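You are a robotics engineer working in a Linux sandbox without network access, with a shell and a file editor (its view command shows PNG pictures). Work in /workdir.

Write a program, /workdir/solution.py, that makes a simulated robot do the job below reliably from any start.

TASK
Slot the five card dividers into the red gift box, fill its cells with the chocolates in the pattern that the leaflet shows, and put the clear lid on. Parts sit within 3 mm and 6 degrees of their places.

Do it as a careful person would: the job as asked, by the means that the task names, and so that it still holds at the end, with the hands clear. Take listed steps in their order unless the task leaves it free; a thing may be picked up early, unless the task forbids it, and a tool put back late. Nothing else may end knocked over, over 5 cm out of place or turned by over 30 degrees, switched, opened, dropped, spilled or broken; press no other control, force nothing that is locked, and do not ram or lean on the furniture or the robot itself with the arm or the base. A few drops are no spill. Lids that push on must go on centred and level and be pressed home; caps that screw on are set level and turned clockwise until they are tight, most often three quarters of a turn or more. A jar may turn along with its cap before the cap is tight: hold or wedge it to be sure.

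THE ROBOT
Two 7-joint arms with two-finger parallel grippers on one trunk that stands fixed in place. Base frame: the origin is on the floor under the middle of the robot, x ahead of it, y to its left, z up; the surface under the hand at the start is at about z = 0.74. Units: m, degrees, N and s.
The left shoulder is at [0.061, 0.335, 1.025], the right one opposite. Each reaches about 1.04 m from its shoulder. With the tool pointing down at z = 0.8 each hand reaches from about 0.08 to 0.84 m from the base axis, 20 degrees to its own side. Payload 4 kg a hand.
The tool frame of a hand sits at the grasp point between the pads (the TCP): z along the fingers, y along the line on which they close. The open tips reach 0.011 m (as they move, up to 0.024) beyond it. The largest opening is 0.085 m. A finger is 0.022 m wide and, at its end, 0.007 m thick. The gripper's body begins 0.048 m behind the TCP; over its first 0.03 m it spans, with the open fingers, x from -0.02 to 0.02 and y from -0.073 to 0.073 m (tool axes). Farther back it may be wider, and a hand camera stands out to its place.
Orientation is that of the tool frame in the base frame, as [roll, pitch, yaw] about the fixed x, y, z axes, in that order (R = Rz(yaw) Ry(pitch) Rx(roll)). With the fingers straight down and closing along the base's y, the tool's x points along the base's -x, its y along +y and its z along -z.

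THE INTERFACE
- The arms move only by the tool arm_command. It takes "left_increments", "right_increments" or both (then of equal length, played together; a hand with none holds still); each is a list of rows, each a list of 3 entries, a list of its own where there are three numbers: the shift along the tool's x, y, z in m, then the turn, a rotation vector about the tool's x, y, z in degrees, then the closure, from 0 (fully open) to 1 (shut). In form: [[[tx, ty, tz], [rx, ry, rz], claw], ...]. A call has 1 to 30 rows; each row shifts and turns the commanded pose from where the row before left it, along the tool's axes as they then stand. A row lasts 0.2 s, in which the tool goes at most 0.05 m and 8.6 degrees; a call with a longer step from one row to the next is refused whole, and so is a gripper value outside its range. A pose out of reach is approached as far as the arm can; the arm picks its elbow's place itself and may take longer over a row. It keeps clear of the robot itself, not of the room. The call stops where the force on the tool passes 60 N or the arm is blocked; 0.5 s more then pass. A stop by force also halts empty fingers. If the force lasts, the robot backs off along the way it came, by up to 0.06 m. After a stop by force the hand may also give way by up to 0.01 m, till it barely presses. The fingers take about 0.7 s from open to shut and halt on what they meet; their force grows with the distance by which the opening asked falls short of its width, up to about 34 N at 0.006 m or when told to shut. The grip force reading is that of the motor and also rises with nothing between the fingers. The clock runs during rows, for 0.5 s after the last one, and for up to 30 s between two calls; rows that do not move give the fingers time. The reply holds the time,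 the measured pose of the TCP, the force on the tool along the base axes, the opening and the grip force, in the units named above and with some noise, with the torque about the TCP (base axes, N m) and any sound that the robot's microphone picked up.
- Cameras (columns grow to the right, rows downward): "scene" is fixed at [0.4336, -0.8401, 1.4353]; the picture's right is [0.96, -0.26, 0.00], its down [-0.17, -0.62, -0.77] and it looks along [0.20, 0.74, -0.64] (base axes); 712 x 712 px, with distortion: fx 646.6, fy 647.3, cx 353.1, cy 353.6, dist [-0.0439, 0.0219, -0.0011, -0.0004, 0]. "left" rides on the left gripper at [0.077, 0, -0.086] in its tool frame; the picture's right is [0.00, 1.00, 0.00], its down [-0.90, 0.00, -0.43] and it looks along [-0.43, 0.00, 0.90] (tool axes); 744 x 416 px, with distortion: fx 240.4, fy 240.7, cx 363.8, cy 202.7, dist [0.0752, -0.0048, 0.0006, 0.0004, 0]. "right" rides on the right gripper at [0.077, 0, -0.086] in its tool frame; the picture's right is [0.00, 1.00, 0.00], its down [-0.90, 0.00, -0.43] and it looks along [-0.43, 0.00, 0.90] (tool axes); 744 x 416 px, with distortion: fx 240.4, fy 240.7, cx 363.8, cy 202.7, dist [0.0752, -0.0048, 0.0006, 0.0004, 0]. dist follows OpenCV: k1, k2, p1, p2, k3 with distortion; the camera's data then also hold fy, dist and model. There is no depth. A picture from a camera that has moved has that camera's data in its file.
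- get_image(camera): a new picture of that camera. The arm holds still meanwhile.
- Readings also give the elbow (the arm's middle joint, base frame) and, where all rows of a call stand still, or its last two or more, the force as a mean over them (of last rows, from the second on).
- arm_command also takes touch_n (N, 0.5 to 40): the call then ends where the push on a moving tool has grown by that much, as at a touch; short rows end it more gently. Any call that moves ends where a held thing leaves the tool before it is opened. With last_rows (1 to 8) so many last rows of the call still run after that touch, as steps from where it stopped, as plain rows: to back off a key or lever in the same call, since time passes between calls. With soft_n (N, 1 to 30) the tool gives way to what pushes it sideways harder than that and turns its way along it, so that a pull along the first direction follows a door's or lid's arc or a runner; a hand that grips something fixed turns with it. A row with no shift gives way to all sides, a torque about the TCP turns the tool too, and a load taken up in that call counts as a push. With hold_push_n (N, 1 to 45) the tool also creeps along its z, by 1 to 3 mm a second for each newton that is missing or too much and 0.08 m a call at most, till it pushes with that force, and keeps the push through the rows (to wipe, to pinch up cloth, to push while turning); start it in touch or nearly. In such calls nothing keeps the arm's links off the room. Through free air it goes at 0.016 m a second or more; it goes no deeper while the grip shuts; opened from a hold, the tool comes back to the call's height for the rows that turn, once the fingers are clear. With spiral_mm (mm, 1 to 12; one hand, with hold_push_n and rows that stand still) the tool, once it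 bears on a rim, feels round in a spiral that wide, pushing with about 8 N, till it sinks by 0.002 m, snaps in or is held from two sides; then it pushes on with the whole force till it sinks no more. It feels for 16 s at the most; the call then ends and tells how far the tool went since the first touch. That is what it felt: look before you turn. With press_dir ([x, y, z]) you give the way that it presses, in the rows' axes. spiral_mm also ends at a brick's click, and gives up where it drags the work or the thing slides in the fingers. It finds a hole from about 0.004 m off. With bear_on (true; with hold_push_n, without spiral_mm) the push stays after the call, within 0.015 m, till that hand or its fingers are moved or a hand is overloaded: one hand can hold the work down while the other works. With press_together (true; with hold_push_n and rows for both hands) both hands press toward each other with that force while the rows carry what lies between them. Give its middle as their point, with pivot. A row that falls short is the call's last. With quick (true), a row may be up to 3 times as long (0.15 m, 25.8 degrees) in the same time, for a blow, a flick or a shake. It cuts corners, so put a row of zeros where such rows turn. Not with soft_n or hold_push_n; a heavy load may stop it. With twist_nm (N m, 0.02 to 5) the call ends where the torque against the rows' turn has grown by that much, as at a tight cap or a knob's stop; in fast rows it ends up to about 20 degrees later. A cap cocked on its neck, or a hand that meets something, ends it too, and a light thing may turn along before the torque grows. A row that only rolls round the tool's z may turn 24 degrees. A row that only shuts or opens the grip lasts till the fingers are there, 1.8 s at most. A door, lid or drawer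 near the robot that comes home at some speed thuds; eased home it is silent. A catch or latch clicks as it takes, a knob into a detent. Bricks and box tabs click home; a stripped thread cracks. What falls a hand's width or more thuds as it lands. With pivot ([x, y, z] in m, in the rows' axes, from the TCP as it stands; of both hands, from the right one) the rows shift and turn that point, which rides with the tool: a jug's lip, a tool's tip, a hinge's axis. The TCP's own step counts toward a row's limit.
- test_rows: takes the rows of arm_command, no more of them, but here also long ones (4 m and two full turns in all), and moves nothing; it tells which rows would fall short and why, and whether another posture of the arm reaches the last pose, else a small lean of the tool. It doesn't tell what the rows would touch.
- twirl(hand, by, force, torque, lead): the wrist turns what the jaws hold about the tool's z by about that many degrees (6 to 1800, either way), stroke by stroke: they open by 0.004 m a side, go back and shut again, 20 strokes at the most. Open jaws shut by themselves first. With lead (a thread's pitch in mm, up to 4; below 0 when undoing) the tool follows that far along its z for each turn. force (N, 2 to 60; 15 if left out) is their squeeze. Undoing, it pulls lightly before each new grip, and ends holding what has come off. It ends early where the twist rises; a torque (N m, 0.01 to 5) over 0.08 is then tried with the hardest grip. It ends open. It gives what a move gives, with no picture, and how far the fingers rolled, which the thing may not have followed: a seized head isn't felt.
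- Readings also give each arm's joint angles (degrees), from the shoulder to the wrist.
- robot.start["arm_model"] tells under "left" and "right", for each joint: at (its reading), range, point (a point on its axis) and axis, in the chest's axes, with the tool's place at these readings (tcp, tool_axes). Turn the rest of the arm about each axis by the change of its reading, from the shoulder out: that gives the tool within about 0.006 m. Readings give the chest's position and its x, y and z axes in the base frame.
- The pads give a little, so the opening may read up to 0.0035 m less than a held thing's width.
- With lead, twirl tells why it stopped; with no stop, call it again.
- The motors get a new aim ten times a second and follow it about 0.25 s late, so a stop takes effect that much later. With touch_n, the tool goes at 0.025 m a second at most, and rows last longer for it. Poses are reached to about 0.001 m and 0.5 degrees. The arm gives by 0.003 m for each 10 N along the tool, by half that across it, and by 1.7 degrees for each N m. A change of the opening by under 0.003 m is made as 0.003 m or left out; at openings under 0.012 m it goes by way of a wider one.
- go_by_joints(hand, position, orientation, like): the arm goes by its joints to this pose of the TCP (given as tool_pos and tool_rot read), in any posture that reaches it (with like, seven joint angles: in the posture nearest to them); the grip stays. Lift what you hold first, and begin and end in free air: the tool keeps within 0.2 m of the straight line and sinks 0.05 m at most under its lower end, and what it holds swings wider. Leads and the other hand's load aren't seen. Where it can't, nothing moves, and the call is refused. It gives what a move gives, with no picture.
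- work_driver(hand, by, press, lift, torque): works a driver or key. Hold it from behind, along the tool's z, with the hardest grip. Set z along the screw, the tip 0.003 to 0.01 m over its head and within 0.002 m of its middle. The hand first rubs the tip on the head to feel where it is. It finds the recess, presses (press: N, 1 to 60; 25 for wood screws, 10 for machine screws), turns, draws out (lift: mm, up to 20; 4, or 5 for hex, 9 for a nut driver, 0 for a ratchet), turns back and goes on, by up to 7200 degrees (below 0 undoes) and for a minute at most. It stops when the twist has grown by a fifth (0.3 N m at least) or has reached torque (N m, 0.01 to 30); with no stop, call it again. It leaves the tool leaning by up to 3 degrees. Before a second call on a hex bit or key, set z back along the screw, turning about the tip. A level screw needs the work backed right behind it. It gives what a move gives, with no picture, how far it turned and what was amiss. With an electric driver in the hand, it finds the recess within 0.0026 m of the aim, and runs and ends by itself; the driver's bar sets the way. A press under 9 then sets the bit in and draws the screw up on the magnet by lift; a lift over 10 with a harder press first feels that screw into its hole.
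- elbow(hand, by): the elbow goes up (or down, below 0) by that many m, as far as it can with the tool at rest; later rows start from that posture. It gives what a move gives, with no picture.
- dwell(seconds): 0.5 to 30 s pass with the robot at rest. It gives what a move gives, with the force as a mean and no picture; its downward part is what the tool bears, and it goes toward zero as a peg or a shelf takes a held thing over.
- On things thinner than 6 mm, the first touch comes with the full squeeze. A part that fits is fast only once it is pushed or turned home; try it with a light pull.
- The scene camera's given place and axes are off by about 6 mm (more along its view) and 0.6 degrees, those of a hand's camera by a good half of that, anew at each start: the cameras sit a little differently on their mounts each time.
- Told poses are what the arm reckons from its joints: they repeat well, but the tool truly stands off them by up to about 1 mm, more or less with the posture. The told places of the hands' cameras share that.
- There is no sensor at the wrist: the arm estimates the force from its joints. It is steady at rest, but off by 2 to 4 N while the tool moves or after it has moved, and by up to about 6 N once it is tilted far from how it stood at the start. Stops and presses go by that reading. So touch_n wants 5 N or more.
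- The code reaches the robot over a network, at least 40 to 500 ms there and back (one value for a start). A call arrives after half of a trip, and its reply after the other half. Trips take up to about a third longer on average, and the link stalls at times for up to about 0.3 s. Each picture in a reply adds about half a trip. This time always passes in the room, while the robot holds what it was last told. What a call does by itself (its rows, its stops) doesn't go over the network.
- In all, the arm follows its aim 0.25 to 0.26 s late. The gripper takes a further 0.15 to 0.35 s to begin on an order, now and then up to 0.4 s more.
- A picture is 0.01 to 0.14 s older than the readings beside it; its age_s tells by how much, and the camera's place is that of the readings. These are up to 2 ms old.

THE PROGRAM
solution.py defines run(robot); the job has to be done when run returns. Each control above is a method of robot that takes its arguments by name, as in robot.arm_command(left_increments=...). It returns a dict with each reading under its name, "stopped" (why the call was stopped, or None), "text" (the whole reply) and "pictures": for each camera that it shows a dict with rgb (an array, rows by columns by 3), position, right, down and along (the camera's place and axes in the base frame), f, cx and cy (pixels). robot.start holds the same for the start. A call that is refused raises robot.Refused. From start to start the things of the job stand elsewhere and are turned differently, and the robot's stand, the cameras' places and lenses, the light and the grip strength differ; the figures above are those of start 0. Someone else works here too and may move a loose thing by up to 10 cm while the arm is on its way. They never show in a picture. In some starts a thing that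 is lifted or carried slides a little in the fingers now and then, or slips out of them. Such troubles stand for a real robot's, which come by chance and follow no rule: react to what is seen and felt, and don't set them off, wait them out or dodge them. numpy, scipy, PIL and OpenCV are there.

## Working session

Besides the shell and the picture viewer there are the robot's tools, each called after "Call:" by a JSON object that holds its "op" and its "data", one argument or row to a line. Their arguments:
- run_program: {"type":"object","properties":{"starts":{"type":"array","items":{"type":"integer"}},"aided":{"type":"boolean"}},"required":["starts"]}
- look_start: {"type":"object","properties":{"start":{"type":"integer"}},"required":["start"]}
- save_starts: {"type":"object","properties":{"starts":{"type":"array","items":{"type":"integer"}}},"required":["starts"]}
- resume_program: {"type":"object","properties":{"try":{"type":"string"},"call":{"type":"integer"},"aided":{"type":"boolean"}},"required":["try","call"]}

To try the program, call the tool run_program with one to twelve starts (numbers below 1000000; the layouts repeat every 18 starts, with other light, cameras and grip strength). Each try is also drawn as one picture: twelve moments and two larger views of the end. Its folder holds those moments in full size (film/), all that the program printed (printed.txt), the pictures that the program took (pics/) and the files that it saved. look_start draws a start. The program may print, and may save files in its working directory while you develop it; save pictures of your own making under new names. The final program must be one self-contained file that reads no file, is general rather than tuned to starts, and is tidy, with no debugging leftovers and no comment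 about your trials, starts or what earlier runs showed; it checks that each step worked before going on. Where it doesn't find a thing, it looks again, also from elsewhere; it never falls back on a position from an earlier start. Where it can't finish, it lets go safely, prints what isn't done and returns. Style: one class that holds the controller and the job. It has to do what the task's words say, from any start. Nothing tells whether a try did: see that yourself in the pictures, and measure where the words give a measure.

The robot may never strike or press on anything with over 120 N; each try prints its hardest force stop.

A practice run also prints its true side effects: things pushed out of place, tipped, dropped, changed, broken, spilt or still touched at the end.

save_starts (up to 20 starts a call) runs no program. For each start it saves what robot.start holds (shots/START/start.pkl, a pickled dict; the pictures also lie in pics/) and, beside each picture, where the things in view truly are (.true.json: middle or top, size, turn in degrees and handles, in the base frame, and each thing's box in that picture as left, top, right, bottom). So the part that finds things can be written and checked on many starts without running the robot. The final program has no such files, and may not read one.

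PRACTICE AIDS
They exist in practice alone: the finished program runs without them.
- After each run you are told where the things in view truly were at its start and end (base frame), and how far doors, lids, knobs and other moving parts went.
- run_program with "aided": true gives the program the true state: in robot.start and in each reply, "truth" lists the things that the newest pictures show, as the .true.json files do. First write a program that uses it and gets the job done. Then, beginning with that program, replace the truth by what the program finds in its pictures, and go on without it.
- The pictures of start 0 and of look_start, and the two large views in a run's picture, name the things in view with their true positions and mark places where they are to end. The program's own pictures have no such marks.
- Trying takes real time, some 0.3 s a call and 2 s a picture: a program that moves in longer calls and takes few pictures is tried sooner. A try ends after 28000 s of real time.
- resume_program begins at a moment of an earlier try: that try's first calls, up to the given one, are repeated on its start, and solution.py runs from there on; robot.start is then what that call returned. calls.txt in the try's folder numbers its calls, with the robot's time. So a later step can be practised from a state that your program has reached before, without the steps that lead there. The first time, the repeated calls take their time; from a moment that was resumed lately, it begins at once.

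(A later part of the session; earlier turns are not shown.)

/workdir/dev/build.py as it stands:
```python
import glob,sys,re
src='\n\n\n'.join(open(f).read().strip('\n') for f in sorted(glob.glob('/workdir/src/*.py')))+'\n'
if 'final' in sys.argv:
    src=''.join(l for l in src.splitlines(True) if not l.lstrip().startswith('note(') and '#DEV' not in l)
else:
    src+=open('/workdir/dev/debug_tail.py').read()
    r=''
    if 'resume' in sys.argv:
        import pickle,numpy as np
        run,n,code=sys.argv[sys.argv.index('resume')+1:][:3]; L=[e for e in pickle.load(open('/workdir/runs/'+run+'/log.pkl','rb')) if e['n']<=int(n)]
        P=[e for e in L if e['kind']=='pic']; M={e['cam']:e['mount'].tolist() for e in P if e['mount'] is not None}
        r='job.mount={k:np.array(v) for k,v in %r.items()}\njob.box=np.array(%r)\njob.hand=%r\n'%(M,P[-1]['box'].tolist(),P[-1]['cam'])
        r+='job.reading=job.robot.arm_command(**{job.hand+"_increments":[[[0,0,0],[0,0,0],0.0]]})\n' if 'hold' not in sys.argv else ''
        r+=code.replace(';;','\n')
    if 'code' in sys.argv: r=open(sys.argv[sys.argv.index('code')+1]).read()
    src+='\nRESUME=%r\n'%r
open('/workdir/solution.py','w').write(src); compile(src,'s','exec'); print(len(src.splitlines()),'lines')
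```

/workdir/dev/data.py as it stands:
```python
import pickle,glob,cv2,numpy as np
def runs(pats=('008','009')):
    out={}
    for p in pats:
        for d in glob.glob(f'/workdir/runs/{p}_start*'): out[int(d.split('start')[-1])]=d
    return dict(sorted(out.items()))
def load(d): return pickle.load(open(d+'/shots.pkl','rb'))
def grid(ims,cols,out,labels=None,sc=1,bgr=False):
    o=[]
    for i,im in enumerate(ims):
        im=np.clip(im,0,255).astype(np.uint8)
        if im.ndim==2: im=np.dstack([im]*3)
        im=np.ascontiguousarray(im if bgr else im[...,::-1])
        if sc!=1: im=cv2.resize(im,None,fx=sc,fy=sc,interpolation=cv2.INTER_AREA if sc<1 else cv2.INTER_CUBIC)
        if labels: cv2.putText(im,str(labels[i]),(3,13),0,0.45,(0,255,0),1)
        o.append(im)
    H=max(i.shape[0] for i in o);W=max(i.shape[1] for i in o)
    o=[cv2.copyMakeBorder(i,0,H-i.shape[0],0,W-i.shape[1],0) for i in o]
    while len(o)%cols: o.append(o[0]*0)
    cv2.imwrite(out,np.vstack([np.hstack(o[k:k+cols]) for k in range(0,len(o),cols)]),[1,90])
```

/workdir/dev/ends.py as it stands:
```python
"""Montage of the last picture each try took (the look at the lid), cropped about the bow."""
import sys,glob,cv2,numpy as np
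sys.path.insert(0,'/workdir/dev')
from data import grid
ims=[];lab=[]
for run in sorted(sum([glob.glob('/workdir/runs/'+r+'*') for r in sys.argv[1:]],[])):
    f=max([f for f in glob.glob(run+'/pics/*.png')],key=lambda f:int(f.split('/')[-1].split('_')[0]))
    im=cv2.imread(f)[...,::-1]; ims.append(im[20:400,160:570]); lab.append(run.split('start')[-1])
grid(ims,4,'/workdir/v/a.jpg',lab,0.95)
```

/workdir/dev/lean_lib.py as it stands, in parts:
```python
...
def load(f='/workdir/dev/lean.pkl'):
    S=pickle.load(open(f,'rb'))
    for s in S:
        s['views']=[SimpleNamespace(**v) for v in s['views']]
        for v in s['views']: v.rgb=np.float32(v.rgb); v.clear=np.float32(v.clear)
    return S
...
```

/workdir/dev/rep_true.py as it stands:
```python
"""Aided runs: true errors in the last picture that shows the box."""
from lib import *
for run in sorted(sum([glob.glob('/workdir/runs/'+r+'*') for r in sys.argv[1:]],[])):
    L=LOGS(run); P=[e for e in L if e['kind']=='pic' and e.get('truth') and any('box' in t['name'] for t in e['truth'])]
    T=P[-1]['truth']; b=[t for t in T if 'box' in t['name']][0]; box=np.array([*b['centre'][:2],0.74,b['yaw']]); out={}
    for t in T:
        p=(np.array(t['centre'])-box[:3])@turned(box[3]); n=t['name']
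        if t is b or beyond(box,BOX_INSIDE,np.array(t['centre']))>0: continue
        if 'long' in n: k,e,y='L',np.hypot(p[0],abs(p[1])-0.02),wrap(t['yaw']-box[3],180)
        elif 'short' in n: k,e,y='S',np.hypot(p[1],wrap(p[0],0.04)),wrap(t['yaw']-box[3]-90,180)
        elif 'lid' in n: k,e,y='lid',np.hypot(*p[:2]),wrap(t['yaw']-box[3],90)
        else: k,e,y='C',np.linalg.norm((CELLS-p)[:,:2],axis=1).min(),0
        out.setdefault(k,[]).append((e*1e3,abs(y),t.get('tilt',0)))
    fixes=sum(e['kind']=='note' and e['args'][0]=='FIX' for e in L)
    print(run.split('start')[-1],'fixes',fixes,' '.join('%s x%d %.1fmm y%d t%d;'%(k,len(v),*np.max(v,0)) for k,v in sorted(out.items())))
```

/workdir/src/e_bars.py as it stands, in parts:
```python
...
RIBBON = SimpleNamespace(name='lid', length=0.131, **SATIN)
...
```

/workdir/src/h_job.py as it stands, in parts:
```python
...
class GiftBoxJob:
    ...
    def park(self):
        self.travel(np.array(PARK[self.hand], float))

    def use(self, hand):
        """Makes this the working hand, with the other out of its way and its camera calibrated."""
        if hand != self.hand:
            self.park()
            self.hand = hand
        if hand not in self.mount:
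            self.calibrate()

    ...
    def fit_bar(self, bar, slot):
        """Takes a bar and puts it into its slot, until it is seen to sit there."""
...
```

Call:
{"op": "run_program", "data": {
  "starts": [164,165,166,167,168,169,170,171,172,173,174,175],
  "aided": true
}}

```text
start 164: the program ran to its end; ended at 1233 s after 710 calls; force stops 0; side effects: none; picture: runs/052_start164/film.png
truly, at the start (base frame, m): red gift box middle [0.643, 0.061, 0.751], turned 1.0 degrees; long card divider middle [0.681, 0.295, 0.756], turned -69.0 degrees; long card divider middle [0.621, 0.272, 0.756], turned -69.0 degrees; short card divider middle [0.562, 0.249, 0.756], turned -69.0 degrees; short card divider middle [0.592, 0.261, 0.756], turned -69.0 degrees; short card divider middle [0.651, 0.284, 0.756], turned -69.0 degrees; dark chocolate middle [0.491, 0.06, 0.752], turned 150.0 degrees; dark chocolate middle [0.502, -0.178, 0.752], turned 83.0 degrees; dark chocolate middle [0.678, -0.257, 0.764], turned -107.0 degrees; dark chocolate middle [0.506, 0.013, 0.752], turned -95.0 degrees; raspberry chocolate middle [0.548, -0.328, 0.751], turned -180.0 degrees; raspberry chocolate middle [0.645, -0.311, 0.763], turned -64.0 degrees; raspberry chocolate middle [0.658, -0.066, 0.753], turned -2.0 degrees; raspberry chocolate middle [0.789, -0.272, 0.751], turned -175.0 degrees; white truffle middle [0.724, -0.079, 0.752], turned 44.0 degrees; white truffle middle [0.781, -0.05, 0.752], turned 42.0 degrees
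truly, at the end (base frame, m): red gift box middle [0.644, 0.06, 0.751], turned 1.0 degrees; long card divider middle [0.644, 0.04, 0.752], turned 1.0 degrees; long card divider middle [0.644, 0.08, 0.752], turned 1.0 degrees; short card divider middle [0.644, 0.06, 0.752], turned -89.0 degrees; short card divider middle [0.684, 0.061, 0.752], turned -90.0 degrees; short card divider middle [0.604, 0.059, 0.752], turned -90.0 degrees; dark chocolate middle [0.663, 0.059, 0.756], turned 92.0 degrees; dark chocolate middle [0.624, 0.058, 0.756], turned 80.0 degrees; dark chocolate middle [0.704, 0.021, 0.756], turned -114.0 degrees; dark chocolate middle [0.582, 0.099, 0.756], turned -68.0 degrees; raspberry chocolate middle [0.583, 0.059, 0.755], turned 180.0 degrees; raspberry chocolate middle [0.705, 0.059, 0.755], turned -68.0 degrees; raspberry chocolate middle [0.623, 0.1, 0.755], turned -90.0 degrees; raspberry chocolate middle [0.664, 0.02, 0.755], turned -128.0 degrees; white truffle middle [0.664, 0.1, 0.756], turned -5.0 degrees; white truffle middle [0.624, 0.021, 0.756], turned 62.0 degrees

start 165: the program ran to its end; ended at 781 s after 607 calls; force stops 0; side effects: none; picture: runs/052_start165/film.png
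truly, at the start (base frame, m): red gift box middle [0.625, 0.086, 0.751], turned -91.0 degrees; long card divider middle [0.607, 0.351, 0.756], turned -93.0 degrees; long card divider middle [0.544, 0.354, 0.756], turned -93.0 degrees; short card divider middle [0.48, 0.358, 0.756], turned -93.0 degrees; short card divider middle [0.512, 0.356, 0.756], turned -93.0 degrees; short card divider middle [0.576, 0.352, 0.756], turned -93.0 degrees; dark chocolate middle [0.531, -0.323, 0.752], turned 61.0 degrees; dark chocolate middle [0.549, -0.11, 0.752], turned 143.0 degrees; dark chocolate middle [0.614, 0.209, 0.752], turned 6.0 degrees; dark chocolate middle [0.787, -0.159, 0.752], turned 14.0 degrees; raspberry chocolate middle [0.506, 0.062, 0.751], turned 128.0 degrees; raspberry chocolate middle [0.578, -0.052, 0.763], turned 55.0 degrees; raspberry chocolate middle [0.746, -0.258, 0.763], turned 82.0 degrees; raspberry chocolate middle [0.534, -0.234, 0.751], turned 92.0 degrees; white truffle middle [0.807, -0.041, 0.752], turned -107.0 degrees; white truffle middle [0.713, -0.092, 0.764], turned -85.0 degrees
truly, at the end (base frame, m): red gift box middle [0.628, 0.086, 0.751], turned -90.0 degrees; long card divider middle [0.608, 0.086, 0.752], turned -90.0 degrees; long card divider middle [0.648, 0.085, 0.752], turned -90.0 degrees; short card divider middle [0.628, 0.045, 0.752], turned 179.0 degrees; short card divider middle [0.628, 0.126, 0.752], turned 180.0 degrees; short card divider middle [0.627, 0.086, 0.752], turned 180.0 degrees; dark chocolate middle [0.589, 0.026, 0.756], turned 60.0 degrees; dark chocolate middle [0.628, 0.066, 0.756], turned 95.0 degrees; dark chocolate middle [0.668, 0.145, 0.756], turned -6.0 degrees; dark chocolate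 middle [0.628, 0.106, 0.756], turned 50.0 degrees; raspberry chocolate middle [0.627, 0.025, 0.755], turned 131.0 degrees; raspberry chocolate middle [0.628, 0.146, 0.755], turned 82.0 degrees; raspberry chocolate middle [0.668, 0.106, 0.755], turned 151.0 degrees; raspberry chocolate middle [0.588, 0.067, 0.755], turned 91.0 degrees; white truffle middle [0.667, 0.067, 0.756], turned -115.0 degrees; white truffle middle [0.587, 0.106, 0.756], turned -82.0 degrees

start 166: the program ran to its end; ended at 768 s after 566 calls; force stops 0; side effects: none; picture: runs/052_start166/film.png
truly, at the start (base frame, m): red gift box middle [0.584, 0.142, 0.751], turned -89.0 degrees; long card divider middle [0.656, 0.358, 0.756], turned -74.0 degrees; long card divider middle [0.595, 0.34, 0.756], turned -74.0 degrees; short card divider middle [0.533, 0.323, 0.756], turned -74.0 degrees; short card divider middle [0.564, 0.332, 0.756], turned -74.0 degrees; short card divider middle [0.625, 0.349, 0.756], turned -74.0 degrees; dark chocolate middle [0.443, -0.071, 0.752], turned 41.0 degrees; dark chocolate middle [0.583, -0.093, 0.764], turned -108.0 degrees; dark chocolate middle [0.459, 0.223, 0.752], turned -5.0 degrees; dark chocolate middle [0.449, 0.053, 0.752], turned -159.0 degrees; raspberry chocolate middle [0.456, -0.003, 0.751], turned 87.0 degrees; raspberry chocolate middle [0.637, -0.21, 0.763], turned -71.0 degrees; raspberry chocolate middle [0.508, -0.3, 0.751], turned -129.0 degrees; raspberry chocolate middle [0.539, -0.231, 0.763], turned -81.0 degrees; white truffle middle [0.737, -0.095, 0.752], turned -43.0 degrees; white truffle middle [0.508, -0.159, 0.764], turned 65.0 degrees
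truly, at the end (base frame, m): red gift box middle [0.585, 0.143, 0.751], turned -89.0 degrees; long card divider middle [0.605, 0.143, 0.752], turned -90.0 degrees; long card divider middle [0.565, 0.143, 0.752], turned -89.0 degrees; short card divider middle [0.585, 0.183, 0.752], turned 1.0 degrees; short card divider middle [0.585, 0.143, 0.752], turned 0.0 degrees; short card divider middle [0.586, 0.102, 0.752], turned 0.0 degrees; dark chocolate middle [0.546, 0.083, 0.756], turned 47.0 degrees; dark chocolate middle [0.625, 0.203, 0.756], turned -87.0 degrees; dark chocolate middle [0.586, 0.162, 0.756], turned -67.0 degrees; dark chocolate middle [0.586, 0.123, 0.756], turned -148.0 degrees; raspberry chocolate middle [0.584, 0.083, 0.755], turned 85.0 degrees; raspberry chocolate middle [0.584, 0.202, 0.755], turned -32.0 degrees; raspberry chocolate middle [0.625, 0.162, 0.755], turned -134.0 degrees; raspberry chocolate middle [0.545, 0.123, 0.755], turned -75.0 degrees; white truffle middle [0.626, 0.122, 0.756], turned -49.0 degrees; white truffle middle [0.545, 0.161, 0.756], turned 61.0 degrees

start 167: the program ran to its end; ended at 792 s after 582 calls; force stops 0; side effects: none; picture: runs/052_start167/film.png
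truly, at the start (base frame, m): red gift box middle [0.508, 0.084, 0.751], turned 135.0 degrees; long card divider middle [0.786, 0.298, 0.756], turned -57.0 degrees; long card divider middle [0.732, 0.264, 0.756], turned -57.0 degrees; short card divider middle [0.678, 0.229, 0.756], turned -57.0 degrees; short card divider middle [0.705, 0.247, 0.756], turned -57.0 degrees; short card divider middle [0.759, 0.281, 0.756], turned -57.0 degrees; dark chocolate middle [0.659, -0.17, 0.764], turned 141.0 degrees; dark chocolate middle [0.486, -0.199, 0.752], turned 105.0 degrees; dark chocolate middle [0.575, -0.177, 0.764], turned -92.0 degrees; dark chocolate middle [0.709, -0.447, 0.752], turned 5.0 degrees; raspberry chocolate middle [0.543, -0.308, 0.751], turned 64.0 degrees; raspberry chocolate middle [0.795, -0.436, 0.751], turned 159.0 degrees; raspberry chocolate middle [0.816, -0.163, 0.751], turned 112.0 degrees; raspberry chocolate middle [0.722, -0.349, 0.763], turned 108.0 degrees; white truffle middle [0.804, -0.292, 0.752], turned -124.0 degrees; white truffle middle [0.794, -0.384, 0.752], turned -146.0 degrees
truly, at the end (base frame, m): red gift box middle [0.509, 0.084, 0.751], turned 135.0 degrees; long card divider middle [0.523, 0.098, 0.752], turned -45.0 degrees; long card divider middle [0.494, 0.07, 0.752], turned -45.0 degrees; short card divider middle [0.509, 0.084, 0.752], turned -136.0 degrees; short card divider middle [0.48, 0.112, 0.752], turned -136.0 degrees; short card divider middle [0.537, 0.056, 0.752], turned -135.0 degrees; dark chocolate middle [0.494, 0.155, 0.756], turned 135.0 degrees; dark chocolate middle [0.523, 0.069, 0.756], turned 142.0 degrees; dark chocolate middle [0.494, 0.098, 0.756], turned -108.0 degrees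; dark chocolate middle [0.523, 0.013, 0.756], turned 38.0 degrees; raspberry chocolate middle [0.495, 0.041, 0.755], turned 64.0 degrees; raspberry chocolate middle [0.523, 0.126, 0.755], turned 165.0 degrees; raspberry chocolate middle [0.466, 0.127, 0.755], turned 109.0 degrees; raspberry chocolate middle [0.552, 0.042, 0.755], turned 103.0 degrees; white truffle middle [0.467, 0.07, 0.756], turned -126.0 degrees; white truffle middle [0.552, 0.098, 0.756], turned -144.0 degrees

start 168: the program ran to its end; ended at 936 s after 570 calls; force stops 0; side effects: none; picture: runs/052_start168/film.png
truly, at the start (base frame, m): red gift box middle [0.448, 0.066, 0.751], turned -178.0 degrees; long card divider middle [0.59, 0.315, 0.756], turned -120.0 degrees; long card divider middle [0.535, 0.347, 0.756], turned -120.0 degrees; short card divider middle [0.479, 0.379, 0.756], turned -120.0 degrees; short card divider middle [0.507, 0.363, 0.756], turned -120.0 degrees; short card divider middle [0.563, 0.331, 0.756], turned -120.0 degrees; dark chocolate middle [0.686, 0.187, 0.752], turned -87.0 degrees; dark chocolate middle [0.759, -0.351, 0.752], turned 132.0 degrees; dark chocolate middle [0.817, -0.174, 0.752], turned 141.0 degrees; dark chocolate middle [0.819, -0.058, 0.752], turned 78.0 degrees; raspberry chocolate middle [0.837, -0.003, 0.751], turned 91.0 degrees; raspberry chocolate middle [0.758, -0.01, 0.751], turned 159.0 degrees; raspberry chocolate middle [0.504, -0.275, 0.751], turned 91.0 degrees; raspberry chocolate middle [0.501, -0.209, 0.751], turned 6.0 degrees; white truffle middle [0.739, 0.093, 0.752], turned -13.0 degrees; white truffle middle [0.706, -0.082, 0.764], turned -141.0 degrees
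truly, at the end (base frame, m): red gift box middle [0.449, 0.067, 0.751], turned -178.0 degrees; long card divider middle [0.448, 0.087, 0.752], turned -178.0 degrees; long card divider middle [0.449, 0.047, 0.752], turned -178.0 degrees; short card divider middle [0.409, 0.065, 0.752], turned -89.0 degrees; short card divider middle [0.489, 0.068, 0.752], turned -90.0 degrees; short card divider middle [0.449, 0.067, 0.752], turned -90.0 degrees; dark chocolate middle [0.428, 0.065, 0.756], turned -57.0 degrees; dark chocolate middle [0.387, 0.105, 0.756], turned 111.0 degrees; dark chocolate middle [0.511, 0.028, 0.756], turned 149.0 degrees; dark chocolate middle [0.468, 0.069, 0.756], turned 117.0 degrees; raspberry chocolate middle [0.47, 0.028, 0.755], turned 49.0 degrees; raspberry chocolate middle [0.508, 0.069, 0.755], turned 167.0 degrees; raspberry chocolate middle [0.389, 0.064, 0.755], turned 94.0 degrees; raspberry chocolate middle [0.426, 0.105, 0.755], turned 1.0 degrees; white truffle middle [0.43, 0.025, 0.756], turned 13.0 degrees; white truffle middle [0.467, 0.108, 0.756], turned -152.0 degrees

start 169: the program ran to its end; ended at 1083 s after 688 calls; force stops 0; side effects: none; picture: runs/052_start169/film.png
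truly, at the start (base frame, m): red gift box middle [0.593, 0.019, 0.751], turned 169.0 degrees; long card divider middle [0.706, 0.333, 0.756], turned -77.0 degrees; long card divider middle [0.644, 0.319, 0.756], turned -77.0 degrees; short card divider middle [0.582, 0.304, 0.756], turned -77.0 degrees; short card divider middle [0.613, 0.312, 0.756], turned -77.0 degrees; short card divider middle [0.675, 0.326, 0.756], turned -77.0 degrees; dark chocolate middle [0.765, -0.11, 0.752], turned -2.0 degrees; dark chocolate middle [0.497, -0.161, 0.752], turned -6.0 degrees; dark chocolate middle [0.605, 0.154, 0.752], turned -12.0 degrees; dark chocolate middle [0.664, -0.155, 0.764], turned -179.0 degrees; raspberry chocolate middle [0.464, -0.286, 0.751], turned 114.0 degrees; raspberry chocolate middle [0.561, -0.242, 0.763], turned -83.0 degrees; raspberry chocolate middle [0.76, -0.299, 0.751], turned 166.0 degrees; raspberry chocolate middle [0.511, -0.375, 0.751], turned -58.0 degrees; white truffle middle [0.668, -0.325, 0.764], turned 167.0 degrees; white truffle middle [0.752, -0.163, 0.752], turned 105.0 degrees
truly, at the end (base frame, m): red gift box middle [0.595, 0.021, 0.751], turned 168.0 degrees; long card divider middle [0.599, 0.041, 0.752], turned -12.0 degrees; long card divider middle [0.59, 0.001, 0.752], turned -12.0 degrees; short card divider middle [0.634, 0.012, 0.752], turned -103.0 degrees; short card divider middle [0.555, 0.029, 0.752], turned -103.0 degrees; dark chocolate middle [0.614, 0.015, 0.756], turned -15.0 degrees; dark chocolate middle [0.645, -0.031, 0.756], turned -74.0 degrees; dark chocolate middle [0.544, 0.073, 0.756], turned -15.0 degrees; dark chocolate middle [0.575, 0.025, 0.756], turned -176.0 degrees;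 raspberry chocolate middle [0.605, -0.021, 0.755], turned 114.0 degrees; raspberry chocolate middle [0.583, 0.064, 0.755], turned -103.0 degrees; raspberry chocolate middle [0.535, 0.034, 0.755], turned 168.0 degrees; raspberry chocolate middle [0.653, 0.009, 0.755], turned -43.0 degrees; white truffle middle [0.567, -0.014, 0.756], turned 166.0 degrees; white truffle middle [0.622, 0.055, 0.756], turned 104.0 degrees; gold praline middle [0.527, -0.005, 0.756], turned -86.0 degrees

start 170: the program ran to its end; ended at 789 s after 590 calls; force stops 0; side effects: none; picture: runs/052_start170/film.png
truly, at the start (base frame, m): red gift box middle [0.596, -0.077, 0.751], turned -86.0 degrees; long card divider middle [0.699, 0.245, 0.756], turned -66.0 degrees; long card divider middle [0.64, 0.219, 0.756], turned -66.0 degrees; short card divider middle [0.582, 0.193, 0.756], turned -66.0 degrees; short card divider middle [0.611, 0.206, 0.756], turned -66.0 degrees; short card divider middle [0.67, 0.232, 0.756], turned -66.0 degrees; dark chocolate middle [0.506, -0.391, 0.757], turned -149.0 degrees; dark chocolate middle [0.736, -0.42, 0.752], turned -72.0 degrees; dark chocolate middle [0.472, -0.124, 0.752], turned 51.0 degrees; dark chocolate middle [0.445, -0.39, 0.752], turned 104.0 degrees; raspberry chocolate middle [0.757, -0.357, 0.751], turned 10.0 degrees; raspberry chocolate middle [0.568, -0.466, 0.751], turned -83.0 degrees; raspberry chocolate middle [0.485, -0.212, 0.751], turned -159.0 degrees; raspberry chocolate middle [0.763, -0.119, 0.751], turned -141.0 degrees; white truffle middle [0.496, -0.442, 0.752], turned -64.0 degrees; white truffle middle [0.676, -0.283, 0.764], turned -37.0 degrees
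truly, at the end (base frame, m): red gift box middle [0.596, -0.076, 0.751], turned -86.0 degrees; long card divider middle [0.616, -0.075, 0.752], turned -86.0 degrees; long card divider middle [0.576, -0.078, 0.752], turned -86.0 degrees; short card divider middle [0.596, -0.076, 0.752], turned 4.0 degrees; short card divider middle [0.593, -0.036, 0.752], turned 4.0 degrees; short card divider middle [0.599, -0.117, 0.752], turned 4.0 degrees; dark chocolate middle [0.598, -0.097, 0.756], turned 168.0 degrees; dark chocolate middle [0.632, -0.014, 0.756], turned -43.0 degrees; dark chocolate middle [0.593, -0.056, 0.756], turned 50.0 degrees; dark chocolate middle [0.56, -0.139, 0.756], turned 100.0 degrees; raspberry chocolate middle [0.634, -0.054, 0.755], turned 4.0 degrees; raspberry chocolate middle [0.591, -0.017, 0.755], turned -123.0 degrees; raspberry chocolate middle [0.557, -0.099, 0.755], turned -146.0 degrees; raspberry chocolate middle [0.599, -0.136, 0.755], turned -147.0 degrees; white truffle middle [0.636, -0.093, 0.756], turned -47.0 degrees; white truffle middle [0.554, -0.06, 0.756], turned -37.0 degrees

start 171: the program ran to its end; ended at 841 s after 547 calls; force stops 0; side effects: none; picture: runs/052_start171/film.png
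truly, at the start (base frame, m): red gift box middle [0.576, 0.035, 0.751], turned -21.0 degrees; long card divider middle [0.711, 0.265, 0.756], turned -67.0 degrees; long card divider middle [0.652, 0.24, 0.756], turned -67.0 degrees; short card divider middle [0.593, 0.215, 0.756], turned -67.0 degrees; short card divider middle [0.623, 0.227, 0.756], turned -67.0 degrees; short card divider middle [0.681, 0.252, 0.756], turned -67.0 degrees; dark chocolate middle [0.518, -0.419, 0.752], turned -149.0 degrees; dark chocolate middle [0.752, -0.419, 0.752], turned 128.0 degrees; dark chocolate middle [0.793, -0.348, 0.752], turned -137.0 degrees; dark chocolate middle [0.727, -0.191, 0.764], turned 69.0 degrees; raspberry chocolate middle [0.605, -0.286, 0.763], turned -90.0 degrees; raspberry chocolate middle [0.489, -0.217, 0.751], turned 166.0 degrees; raspberry chocolate middle [0.632, -0.13, 0.751], turned -44.0 degrees; raspberry chocolate middle [0.543, -0.17, 0.751], turned -56.0 degrees; white truffle middle [0.693, -0.134, 0.752], turned -12.0 degrees; white truffle middle [0.541, -0.218, 0.752], turned 104.0 degrees
truly, at the end (base frame, m): red gift box middle [0.577, 0.036, 0.751], turned -21.0 degrees; long card divider middle [0.584, 0.055, 0.752], turned -21.0 degrees; long card divider middle [0.57, 0.017, 0.752], turned -21.0 degrees; short card divider middle [0.614, 0.021, 0.752], turned -110.0 degrees; short card divider middle [0.577, 0.036, 0.752], turned -111.0 degrees; short card divider middle [0.539, 0.05, 0.752], turned -111.0 degrees; dark chocolate middle [0.618, -0.023, 0.756], turned 176.0 degrees; dark chocolate middle [0.534, 0.094, 0.756], turned 155.0 degrees; dark chocolate middle [0.596, 0.029, 0.756], turned -142.0 degrees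; dark chocolate middle [0.559, 0.042, 0.756], turned 68.0 degrees; raspberry chocolate middle [0.572, 0.08, 0.755], turned -80.0 degrees; raspberry chocolate middle [0.521, 0.057, 0.755], turned 168.0 degrees; raspberry chocolate middle [0.581, -0.009, 0.755], turned -22.0 degrees; raspberry chocolate middle [0.632, 0.014, 0.755], turned -81.0 degrees; white truffle middle [0.543, 0.005, 0.756], turned 7.0 degrees; white truffle middle [0.61, 0.065, 0.756], turned 61.0 degrees

start 172: the program ran to its end; ended at 1000 s after 614 calls; force stops 0; side effects: none; picture: runs/052_start172/film.png
truly, at the start (base frame, m): red gift box middle [0.613, 0.145, 0.751], turned 113.0 degrees; long card divider middle [0.703, 0.351, 0.756], turned -116.0 degrees; long card divider middle [0.646, 0.379, 0.756], turned -116.0 degrees; short card divider middle [0.588, 0.407, 0.756], turned -116.0 degrees; short card divider middle [0.617, 0.393, 0.756], turned -116.0 degrees; short card divider middle [0.674, 0.365, 0.756], turned -116.0 degrees; dark chocolate middle [0.482, -0.043, 0.752], turned -64.0 degrees; dark chocolate middle [0.547, -0.176, 0.764], turned 70.0 degrees; dark chocolate middle [0.545, -0.298, 0.752], turned 95.0 degrees; dark chocolate middle [0.442, -0.171, 0.752], turned 21.0 degrees; raspberry chocolate middle [0.688, -0.324, 0.751], turned 30.0 degrees; raspberry chocolate middle [0.453, -0.229, 0.751], turned 50.0 degrees; raspberry chocolate middle [0.451, 0.083, 0.751], turned 72.0 degrees; raspberry chocolate middle [0.63, -0.134, 0.763], turned 47.0 degrees; white truffle middle [0.758, -0.207, 0.752], turned -175.0 degrees; white truffle middle [0.661, -0.224, 0.764], turned 143.0 degrees
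truly, at the end (base frame, m): red gift box middle [0.611, 0.143, 0.751], turned 113.0 degrees; long card divider middle [0.63, 0.151, 0.752], turned -67.0 degrees; long card divider middle [0.592, 0.135, 0.752], turned -67.0 degrees; short card divider middle [0.595, 0.18, 0.752], turned -157.0 degrees; short card divider middle [0.627, 0.106, 0.752], turned -157.0 degrees; dark chocolate middle [0.603, 0.16, 0.756], turned -68.0 degrees; dark chocolate middle [0.624, 0.215, 0.756], turned 20.0 degrees; dark chocolate middle [0.617, 0.125, 0.756], turned 74.0 degrees; dark chocolate middle [0.599, 0.073, 0.756], turned 39.0 degrees; raspberry chocolate middle [0.64, 0.178, 0.755], turned -37.0 degrees; raspberry chocolate middle [0.587, 0.198, 0.755], turned 55.0 degrees; raspberry chocolate middle [0.582, 0.109, 0.755], turned 71.0 degrees; raspberry chocolate middle [0.633, 0.087, 0.755], turned 48.0 degrees; white truffle middle [0.654, 0.142, 0.756], turned -135.0 degrees; white truffle middle [0.567, 0.146, 0.756], turned 114.0 degrees; gold praline middle [0.551, 0.182, 0.756], turned -125.0 degrees

start 173: the program ran to its end; ended at 855 s after 625 calls; force stops 0; side effects: none; picture: runs/052_start173/film.png
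truly, at the start (base frame, m): red gift box middle [0.595, 0.063, 0.751], turned 21.0 degrees; long card divider middle [0.718, 0.292, 0.756], turned -95.0 degrees; long card divider middle [0.655, 0.298, 0.756], turned -95.0 degrees; short card divider middle [0.591, 0.304, 0.756], turned -95.0 degrees; short card divider middle [0.623, 0.301, 0.756], turned -95.0 degrees; short card divider middle [0.686, 0.295, 0.756], turned -95.0 degrees; dark chocolate middle [0.491, -0.232, 0.752], turned 71.0 degrees; dark chocolate middle [0.437, 0.03, 0.752], turned -158.0 degrees; dark chocolate middle [0.615, -0.323, 0.764], turned -116.0 degrees; dark chocolate middle [0.447, -0.136, 0.752], turned -27.0 degrees; raspberry chocolate middle [0.544, -0.087, 0.756], turned 166.0 degrees; raspberry chocolate middle [0.656, -0.417, 0.751], turned 176.0 degrees; raspberry chocolate middle [0.757, -0.243, 0.751], turned -78.0 degrees; raspberry chocolate middle [0.583, -0.409, 0.751], turned -27.0 degrees; white truffle middle [0.665, -0.068, 0.752], turned -166.0 degrees; white truffle middle [0.493, -0.3, 0.752], turned -8.0 degrees
truly, at the end (base frame, m): red gift box middle [0.595, 0.063, 0.751], turned 21.0 degrees; long card divider middle [0.602, 0.044, 0.752], turned -159.0 degrees; long card divider middle [0.587, 0.082, 0.752], turned -159.0 degrees; short card divider middle [0.633, 0.078, 0.752], turned -68.0 degrees; short card divider middle [0.595, 0.063, 0.752], turned -68.0 degrees; short card divider middle [0.557, 0.049, 0.752], turned -68.0 degrees; dark chocolate middle [0.576, 0.055, 0.756], turned 70.0 degrees; dark chocolate middle [0.664, 0.047, 0.756], turned 159.0 degrees; dark chocolate middle [0.525, 0.079, 0.756], turned -122.0 degrees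; dark chocolate middle [0.615, 0.07, 0.756], turned -34.0 degrees; raspberry chocolate middle [0.561, 0.094, 0.755], turned 141.0 degrees; raspberry chocolate middle [0.628, 0.033, 0.755], turned 171.0 degrees; raspberry chocolate middle [0.539, 0.042, 0.755], turned -81.0 degrees; raspberry chocolate middle [0.65, 0.084, 0.755], turned -34.0 degrees; white truffle middle [0.6, 0.108, 0.756], turned -167.0 degrees; white truffle middle [0.59, 0.019, 0.756], turned -52.0 degrees

start 174: the program ran to its end; ended at 1197 s after 729 calls; force stops 0; side effects: none; picture: runs/052_start174/film.png
truly, at the start (base frame, m): red gift box middle [0.646, 0.077, 0.751], turned -92.0 degrees; long card divider middle [0.644, 0.278, 0.756], turned -89.0 degrees; long card divider middle [0.58, 0.277, 0.756], turned -89.0 degrees; short card divider middle [0.516, 0.276, 0.756], turned -89.0 degrees; short card divider middle [0.548, 0.277, 0.756], turned -89.0 degrees; short card divider middle [0.612, 0.278, 0.756], turned -89.0 degrees; dark chocolate middle [0.775, -0.076, 0.757], turned -31.0 degrees; dark chocolate middle [0.811, -0.022, 0.752], turned -135.0 degrees; dark chocolate middle [0.668, -0.07, 0.764], turned -109.0 degrees; dark chocolate middle [0.513, 0.104, 0.752], turned -22.0 degrees; raspberry chocolate middle [0.747, -0.257, 0.763], turned -142.0 degrees; raspberry chocolate middle [0.513, -0.022, 0.751], turned -40.0 degrees; raspberry chocolate middle [0.674, -0.323, 0.751], turned -33.0 degrees; raspberry chocolate middle [0.756, -0.344, 0.751], turned -104.0 degrees; white truffle middle [0.588, -0.243, 0.764], turned -116.0 degrees; white truffle middle [0.577, -0.16, 0.764], turned 162.0 degrees
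truly, at the end (base frame, m): red gift box middle [0.648, 0.076, 0.751], turned -92.0 degrees; long card divider middle [0.668, 0.075, 0.752], turned -92.0 degrees; long card divider middle [0.627, 0.076, 0.752], turned -92.0 degrees; short card divider middle [0.646, 0.035, 0.752], turned -1.0 degrees; short card divider middle [0.649, 0.116, 0.752], turned -2.0 degrees; short card divider middle [0.648, 0.075, 0.752], turned -2.0 degrees; dark chocolate middle [0.648, 0.056, 0.756], turned 15.0 degrees; dark chocolate middle [0.608, 0.016, 0.756], turned -129.0 degrees; dark chocolate middle [0.648, 0.094, 0.756], turned -106.0 degrees; dark chocolate middle [0.691, 0.135, 0.756], turned -141.0 degrees; raspberry chocolate middle [0.646, 0.015, 0.755], turned -161.0 degrees; raspberry chocolate middle [0.608, 0.056, 0.755], turned -32.0 degrees; raspberry chocolate middle [0.651, 0.135, 0.755], turned -66.0 degrees; raspberry chocolate middle [0.689, 0.093, 0.755], turned -97.0 degrees; white truffle middle [0.687, 0.056, 0.756], turned -117.0 degrees; white truffle middle [0.61, 0.096, 0.756], turned 168.0 degrees

start 175: the program ran to its end; ended at 950 s after 688 calls; force stops 0; side effects: none; picture: runs/052_start175/film.png
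truly, at the start (base frame, m): red gift box middle [0.536, 0.089, 0.751], turned -109.0 degrees; long card divider middle [0.725, 0.319, 0.756], turned -72.0 degrees; long card divider middle [0.664, 0.3, 0.756], turned -72.0 degrees; short card divider middle [0.603, 0.281, 0.756], turned -72.0 degrees; short card divider middle [0.633, 0.29, 0.756], turned -72.0 degrees; short card divider middle [0.694, 0.31, 0.756], turned -72.0 degrees; dark chocolate middle [0.735, -0.093, 0.752], turned -72.0 degrees; dark chocolate middle [0.758, -0.195, 0.752], turned -122.0 degrees; dark chocolate middle [0.563, -0.141, 0.764], turned 79.0 degrees; dark chocolate middle [0.731, -0.249, 0.752], turned 38.0 degrees; raspberry chocolate middle [0.503, -0.212, 0.751], turned -97.0 degrees; raspberry chocolate middle [0.464, -0.067, 0.751], turned 176.0 degrees; raspberry chocolate middle [0.569, -0.06, 0.751], turned 140.0 degrees; raspberry chocolate middle [0.644, -0.293, 0.763], turned -117.0 degrees; white truffle middle [0.57, -0.382, 0.752], turned -152.0 degrees; white truffle middle [0.459, -0.283, 0.752], turned -60.0 degrees
truly, at the end (base frame, m): red gift box middle [0.537, 0.088, 0.751], turned -109.0 degrees; long card divider middle [0.556, 0.082, 0.752], turned -109.0 degrees; long card divider middle [0.518, 0.095, 0.752], turned -109.0 degrees; short card divider middle [0.55, 0.126, 0.752], turned -19.0 degrees; short card divider middle [0.524, 0.05, 0.752], turned -18.0 degrees; dark chocolate middle [0.53, 0.068, 0.756], turned -52.0 degrees; dark chocolate middle [0.544, 0.107, 0.756], turned -78.0 degrees; dark chocolate middle [0.594, 0.131, 0.756], turned 98.0 degrees; dark chocolate middle [0.48, 0.044, 0.756], turned 69.0 degrees; raspberry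 chocolate middle [0.581, 0.093, 0.755], turned -160.0 degrees; raspberry chocolate middle [0.556, 0.144, 0.755], turned 170.0 degrees; raspberry chocolate middle [0.518, 0.03, 0.755], turned 129.0 degrees; raspberry chocolate middle [0.492, 0.081, 0.755], turned -89.0 degrees; white truffle middle [0.506, 0.119, 0.756], turned -158.0 degrees; white truffle middle [0.568, 0.056, 0.756], turned -64.0 degrees; gold praline middle [0.518, 0.157, 0.756], turned -108.0 degrees
```

```bash
cd /workdir/dev; python rep_true.py 052; python rep4.py 052; python rep_tilt.py 052 | head -12; python ends.py 052
```

```text
164 fixes 0 C x10 2.3mm y0 t0; L x2 0.3mm y0 t0; S x3 0.3mm y1 t0;
165 fixes 1 C x10 1.4mm y0 t0; L x2 1.0mm y0 t0; S x3 1.0mm y1 t0;
166 fixes 0 C x10 2.0mm y0 t0; L x2 0.3mm y1 t0; S x3 1.1mm y1 t0;
167 fixes 0 C x10 0.9mm y0 t0; L x2 0.9mm y0 t0; S x3 0.8mm y1 t1;
168 fixes 0 C x10 2.1mm y0 t0; L x2 0.7mm y0 t0; S x3 0.6mm y2 t0;
169 fixes 0 C x10 1.9mm y0 t0; L x2 0.9mm y0 t0; S x3 0.9mm y1 t0;
170 fixes 2 C x10 1.6mm y0 t0; L x2 0.6mm y0 t0; S x3 1.1mm y0 t0;
171 fixes 0 C x10 1.6mm y0 t0; L x2 0.4mm y0 t0; S x3 0.7mm y1 t2;
172 fixes 0 C x10 2.4mm y0 t0; L x2 0.6mm y0 t0; S x3 0.4mm y0 t0;
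173 fixes 0 C x10 1.4mm y0 t0; L x2 0.9mm y0 t0; S x3 0.9mm y1 t4;
174 fixes 0 C x10 2.5mm y0 t0; L x2 1.2mm y0 t0; S x3 1.2mm y1 t0;
175 fixes 2 C x10 1.4mm y0 t0; L x2 0.5mm y0 t0; S x3 0.2mm y1 t0;
164 cells 12 worst 1.8 push 4 lid [-1, -2, 0, 1] | 275:G22
165 cells 12 worst 1.8 push 1 lid [1, 0, 0, 1] | 50:SLIP 70:stray
166 cells 12 worst 1.8 push 0 lid [0, -1, 0, 2] | 
167 cells 12 worst 1.6 push 1 lid [-1, 1, 0, 2] | 122:SLIP 142:stray
168 cells 12 worst 2.1 push 1 lid [0, -2, 0, 1] | 
169 cells 12 worst 1.5 push 0 lid [-1, 0, 0, 2] | 102:SLIP 119:stray 374:SLIP 490:touch6 536:G22
170 cells 12 worst 1.5 push 3 lid [-1, 0, 0, 1] | 
171 cells 12 worst 1.5 push 0 lid [1, 0, 0, 2] | 88:SLIP 107:stray
172 cells 12 worst 2.0 push 1 lid [1, 1, 0, 2] | 508:SLIP
173 cells 12 worst 1.8 push 0 lid [1, 0, 1, 2] | 
174 cells 12 worst 1.8 push 5 lid [-2, 0, 0, 2] | 255:SLIP 359:touch6 384:touch5 459:SLIP 543:SLIP
175 cells 12 worst 1.3 push 0 lid [-1, 0, 0, 2] | 405:G22
164  0,0,0(-1.7)
165  50:STOPPED 5,0,0>0,0,0
166  0,0,0(-1.8)
167  122:STOPPED 0,1,0
168  0,0,0
169  102:STOPPED 0,0,0 374:STOPPED
170  2,8,0(-2.2)>6(-7.8),0,2(-3.6)>0,0,2(-3.8)
171  88:STOPPED 0,0,2
172  0,0,0 508:STOPPED
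173  4,1,2(-0.6)
174  0,0,0 255:STOPPED 459:STOPPED 543:STOPPED
175  5(-6.7),0,6>0,0,6>0,0,0
```

View /workdir/v/a.jpg

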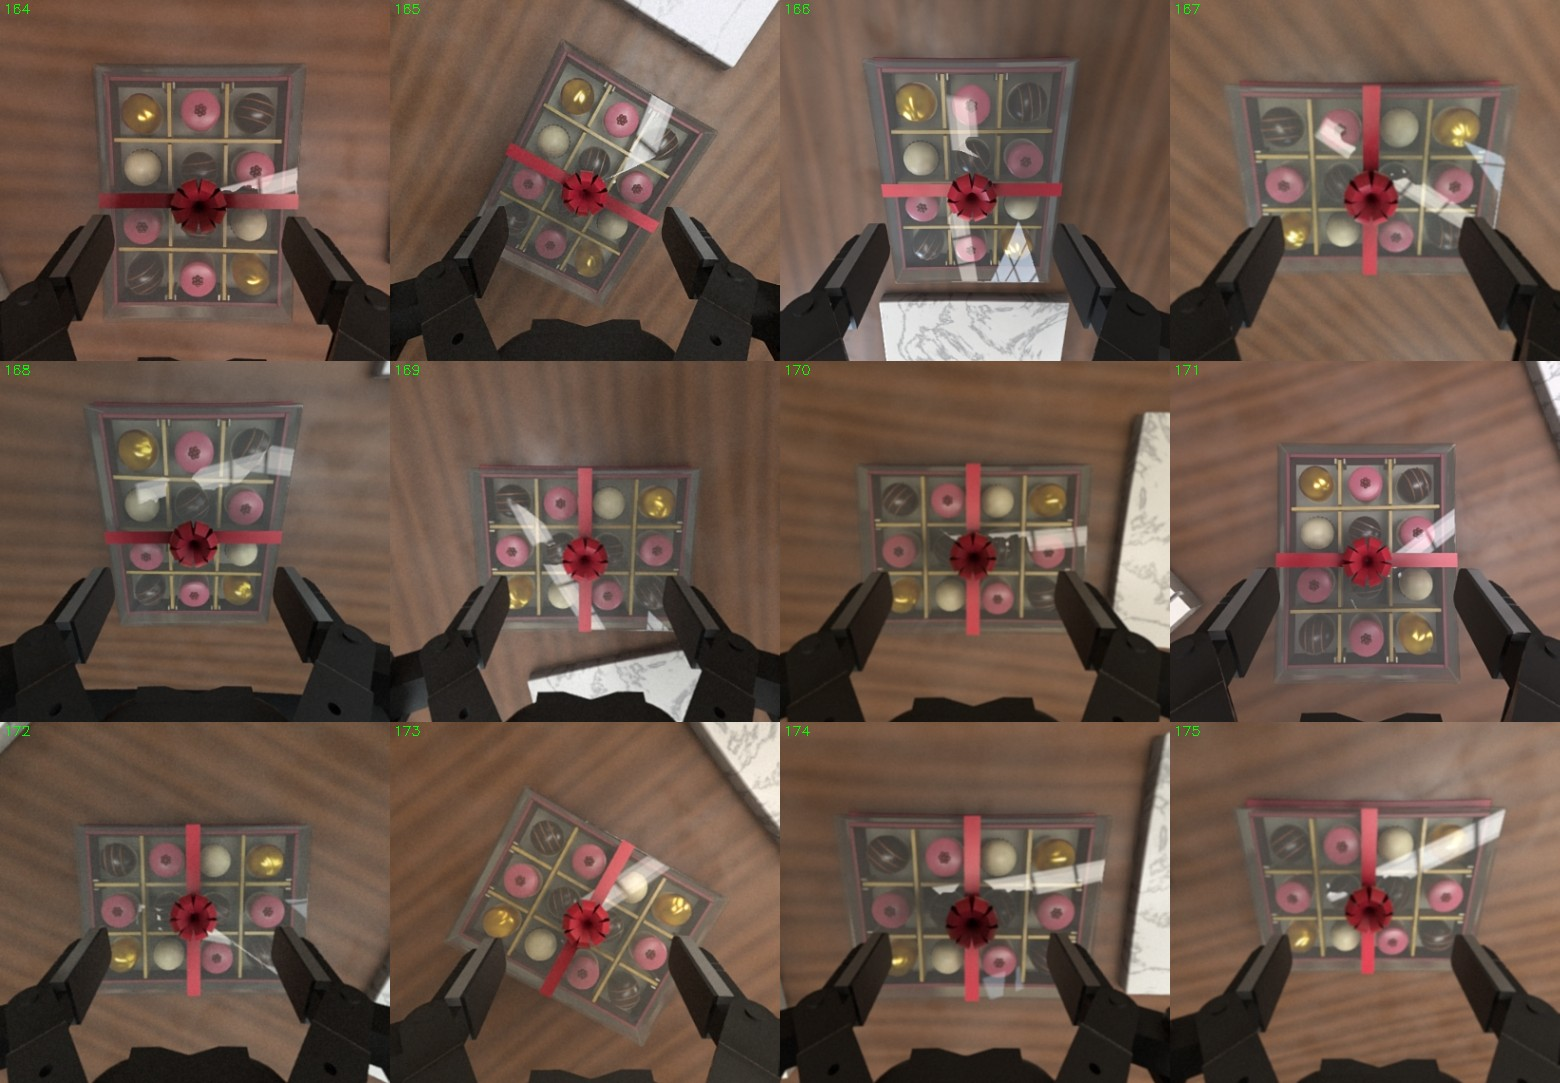

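```bash
cd /workdir/dev; cat > lid_true.py <<'EOF'
import pickle,glob,numpy as np
for run in sorted(glob.glob('/workdir/runs/0*')):
    try: L=pickle.load(open(run+'/log.pkl','rb'))
    except Exception: continue
    last=None
    for e in L:
        T=e.get('truth') or (e.get('reading') or {}).get('truth')
        if not T: continue
        b=[t for t in T if 'box' in t['name']]; l=[t for t in T if 'lid' in t['name']]
        if b and l and np.hypot(*(np.array(b[0]['centre'])-l[0]['centre'])[:2])<0.02: last=(e['n'],L[-1]['n'],b[0],l[0])
    if last: print(run[14:],last[:2],np.round((np.array(last[3]['centre'])-last[2]['centre'])*1e3),last[3]['yaw']-last[2]['yaw'],last[3].get('tilt'),last[3].get('foot_top_z'),last[2].get('foot_top_z'))
EOF
python lid_true.py | tail -30; ls /workdir/dev/x_*
```

```text
/workdir/dev/x_cards.py
/workdir/dev/x_cards0.py
/workdir/dev/x_choc.py
/workdir/dev/x_flip.py
/workdir/dev/x_gold.py
/workdir/dev/x_out.py
/workdir/dev/x_out2.py
/workdir/dev/x_tilt.py
```

```bash
cd /workdir; cat > dev/x_lid.py <<'EOF'
job.use('left')
job.fit_bar(RIBBON, (0, 0, 90))
job.park()
EOF
python dev/build.py code dev/x_lid.py; cat dev/debug_tail.py | head -70
```

```text
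1833 lines


# ================================================================ development only
import pickle, time, traceback
LOG = []
class Tap:
    def __init__(s, robot):
        s.r = robot; s.start = robot.start; s.Refused = robot.Refused; s.n = 0; s.last = robot.start
    def slim(s, d): return {k: v for k, v in d.items() if k not in ('pictures', 'text', 'arm_model')}
    def inject(s, kw):
        import sys
        j = JOB[0]; key = j.hand + '_increments'; rows = kw[key]
        names = []; f = sys._getframe(1)
        while f: names.append(f.f_code.co_name); f = f.f_back
        if not INJECT or 'touch_n' in kw or not any(n in names for n in INJECT['within']) or not j.holds(float(j.read('opening'))): return None
        if not INJECT['width'][0] < j.read('opening') < INJECT['width'][1]: return None
        if not hasattr(s, 'rng'): s.rng = np.random.default_rng(int(abs(s.start['left_tool_pos'][0]) * 1e6)); s.fuse = {}
        k = INJECT['key'](j)
        if k not in s.fuse: s.fuse[k] = s.rng.uniform(*INJECT['fuse']) if s.rng.random() < INJECT['p'] or k in INJECT.get('always', []) else 1e9
        for i, row in enumerate(rows):
            s.fuse[k] -= np.linalg.norm(row[0])
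            if s.fuse[k] < 0:
                s.fuse[k] = 1e9; claw = row[2]; wide = max(0.0, min(claw - 0.2, 0.8))
                rows = rows[:max(i - 1, 0)] + [[a, b, wide] for a, b, _ in rows[max(i - 1, 0):i + 2]] + [[[0, 0, 0], [0, 0, 0], wide]] * 3 + [[[0, 0, 0], [0, 0, 0], claw]] * 4
                if len(rows) > 30: s.r.arm_command(**{key: rows[:-20]}); s.n += 1; rows = rows[-20:]
                r = dict(s.r.arm_command(**{key: rows})); r['stopped'] = 'INJECTED: the held thing left the tool'
                return r
    def arm_command(s, **kw):
        r = s.inject(kw) or s.r.arm_command(**kw); s.n += 1; s.last = r
        LOG.append(dict(n=s.n, kind='arm', opts={k: v for k, v in kw.items() if 'incr' not in k}, reading=s.slim(r)))
        if r['stopped'] and 'changed by as much' not in r['stopped']: note('STOPPED', r['stopped'][:200])
        for line in r['text'].splitlines():
            if 'sound' in line.lower() or 'heard' in line.lower() or 'short' in line.lower(): note('TEXT', line[:160])
        return r
    def go_by_joints(s, **kw):
        try: r = s.r.go_by_joints(**kw)
        except s.Refused as e: note('REFUSED', str(e)[:300]); raise
        s.n += 1; s.last = r
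        LOG.append(dict(n=s.n, kind='arm', opts=kw, reading=s.slim(r))); note('JOINTS', r['stopped'], np.array(r[kw['hand'] + '_joint angles']), r['t'])
        return r
    def get_image(s, camera):
        r = s.r.get_image(camera=camera); s.n += 1
        import sys
        f = sys._getframe(2)
        LOG.append(dict(n=s.n, kind='pic', cam=camera, tag=f.f_code.co_name, truth=r.get('truth'), last=s.slim(s.last), mount=JOB[0].mount.get(camera), box=None if JOB[0].box is None else JOB[0].box.copy(),
                        **{k: v for k, v in r['pictures'][camera].items() if k != 'rgb'}))
        return r
JOB = []
INJECT = None
def note(*a):
    np.set_printoptions(suppress=True, linewidth=200)
    f = lambda x: (np.round(x, 3 if np.abs(x).min() < 1 and np.abs(x).max() < 1.5 else 1).tolist() if isinstance(x, (np.ndarray, float)) else x)
    line = ' '.join(str(f(x)) for x in a); n = JOB[0].robot.n
    LOG.append(dict(n=n, kind='note', args=a, line=line))
    with open('notes.txt', 'a') as o: o.write('%d %s\n' % (n, line))
def run(robot):
    JOB.append(GiftBoxJob(Tap(robot)))
    try:
        if RESUME: globals()['job'] = JOB[0]; exec(RESUME, globals())
        else: JOB[0].work()
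    except Exception as e:
        note('FAILED', traceback.format_exc()); print('FAILED', repr(e))
    finally:
        note('END t=%.0f cpu=%.0f' % (JOB[0].reading['t'], time.process_time()))
        pickle.dump(LOG, open('log.pkl', 'wb'))
```

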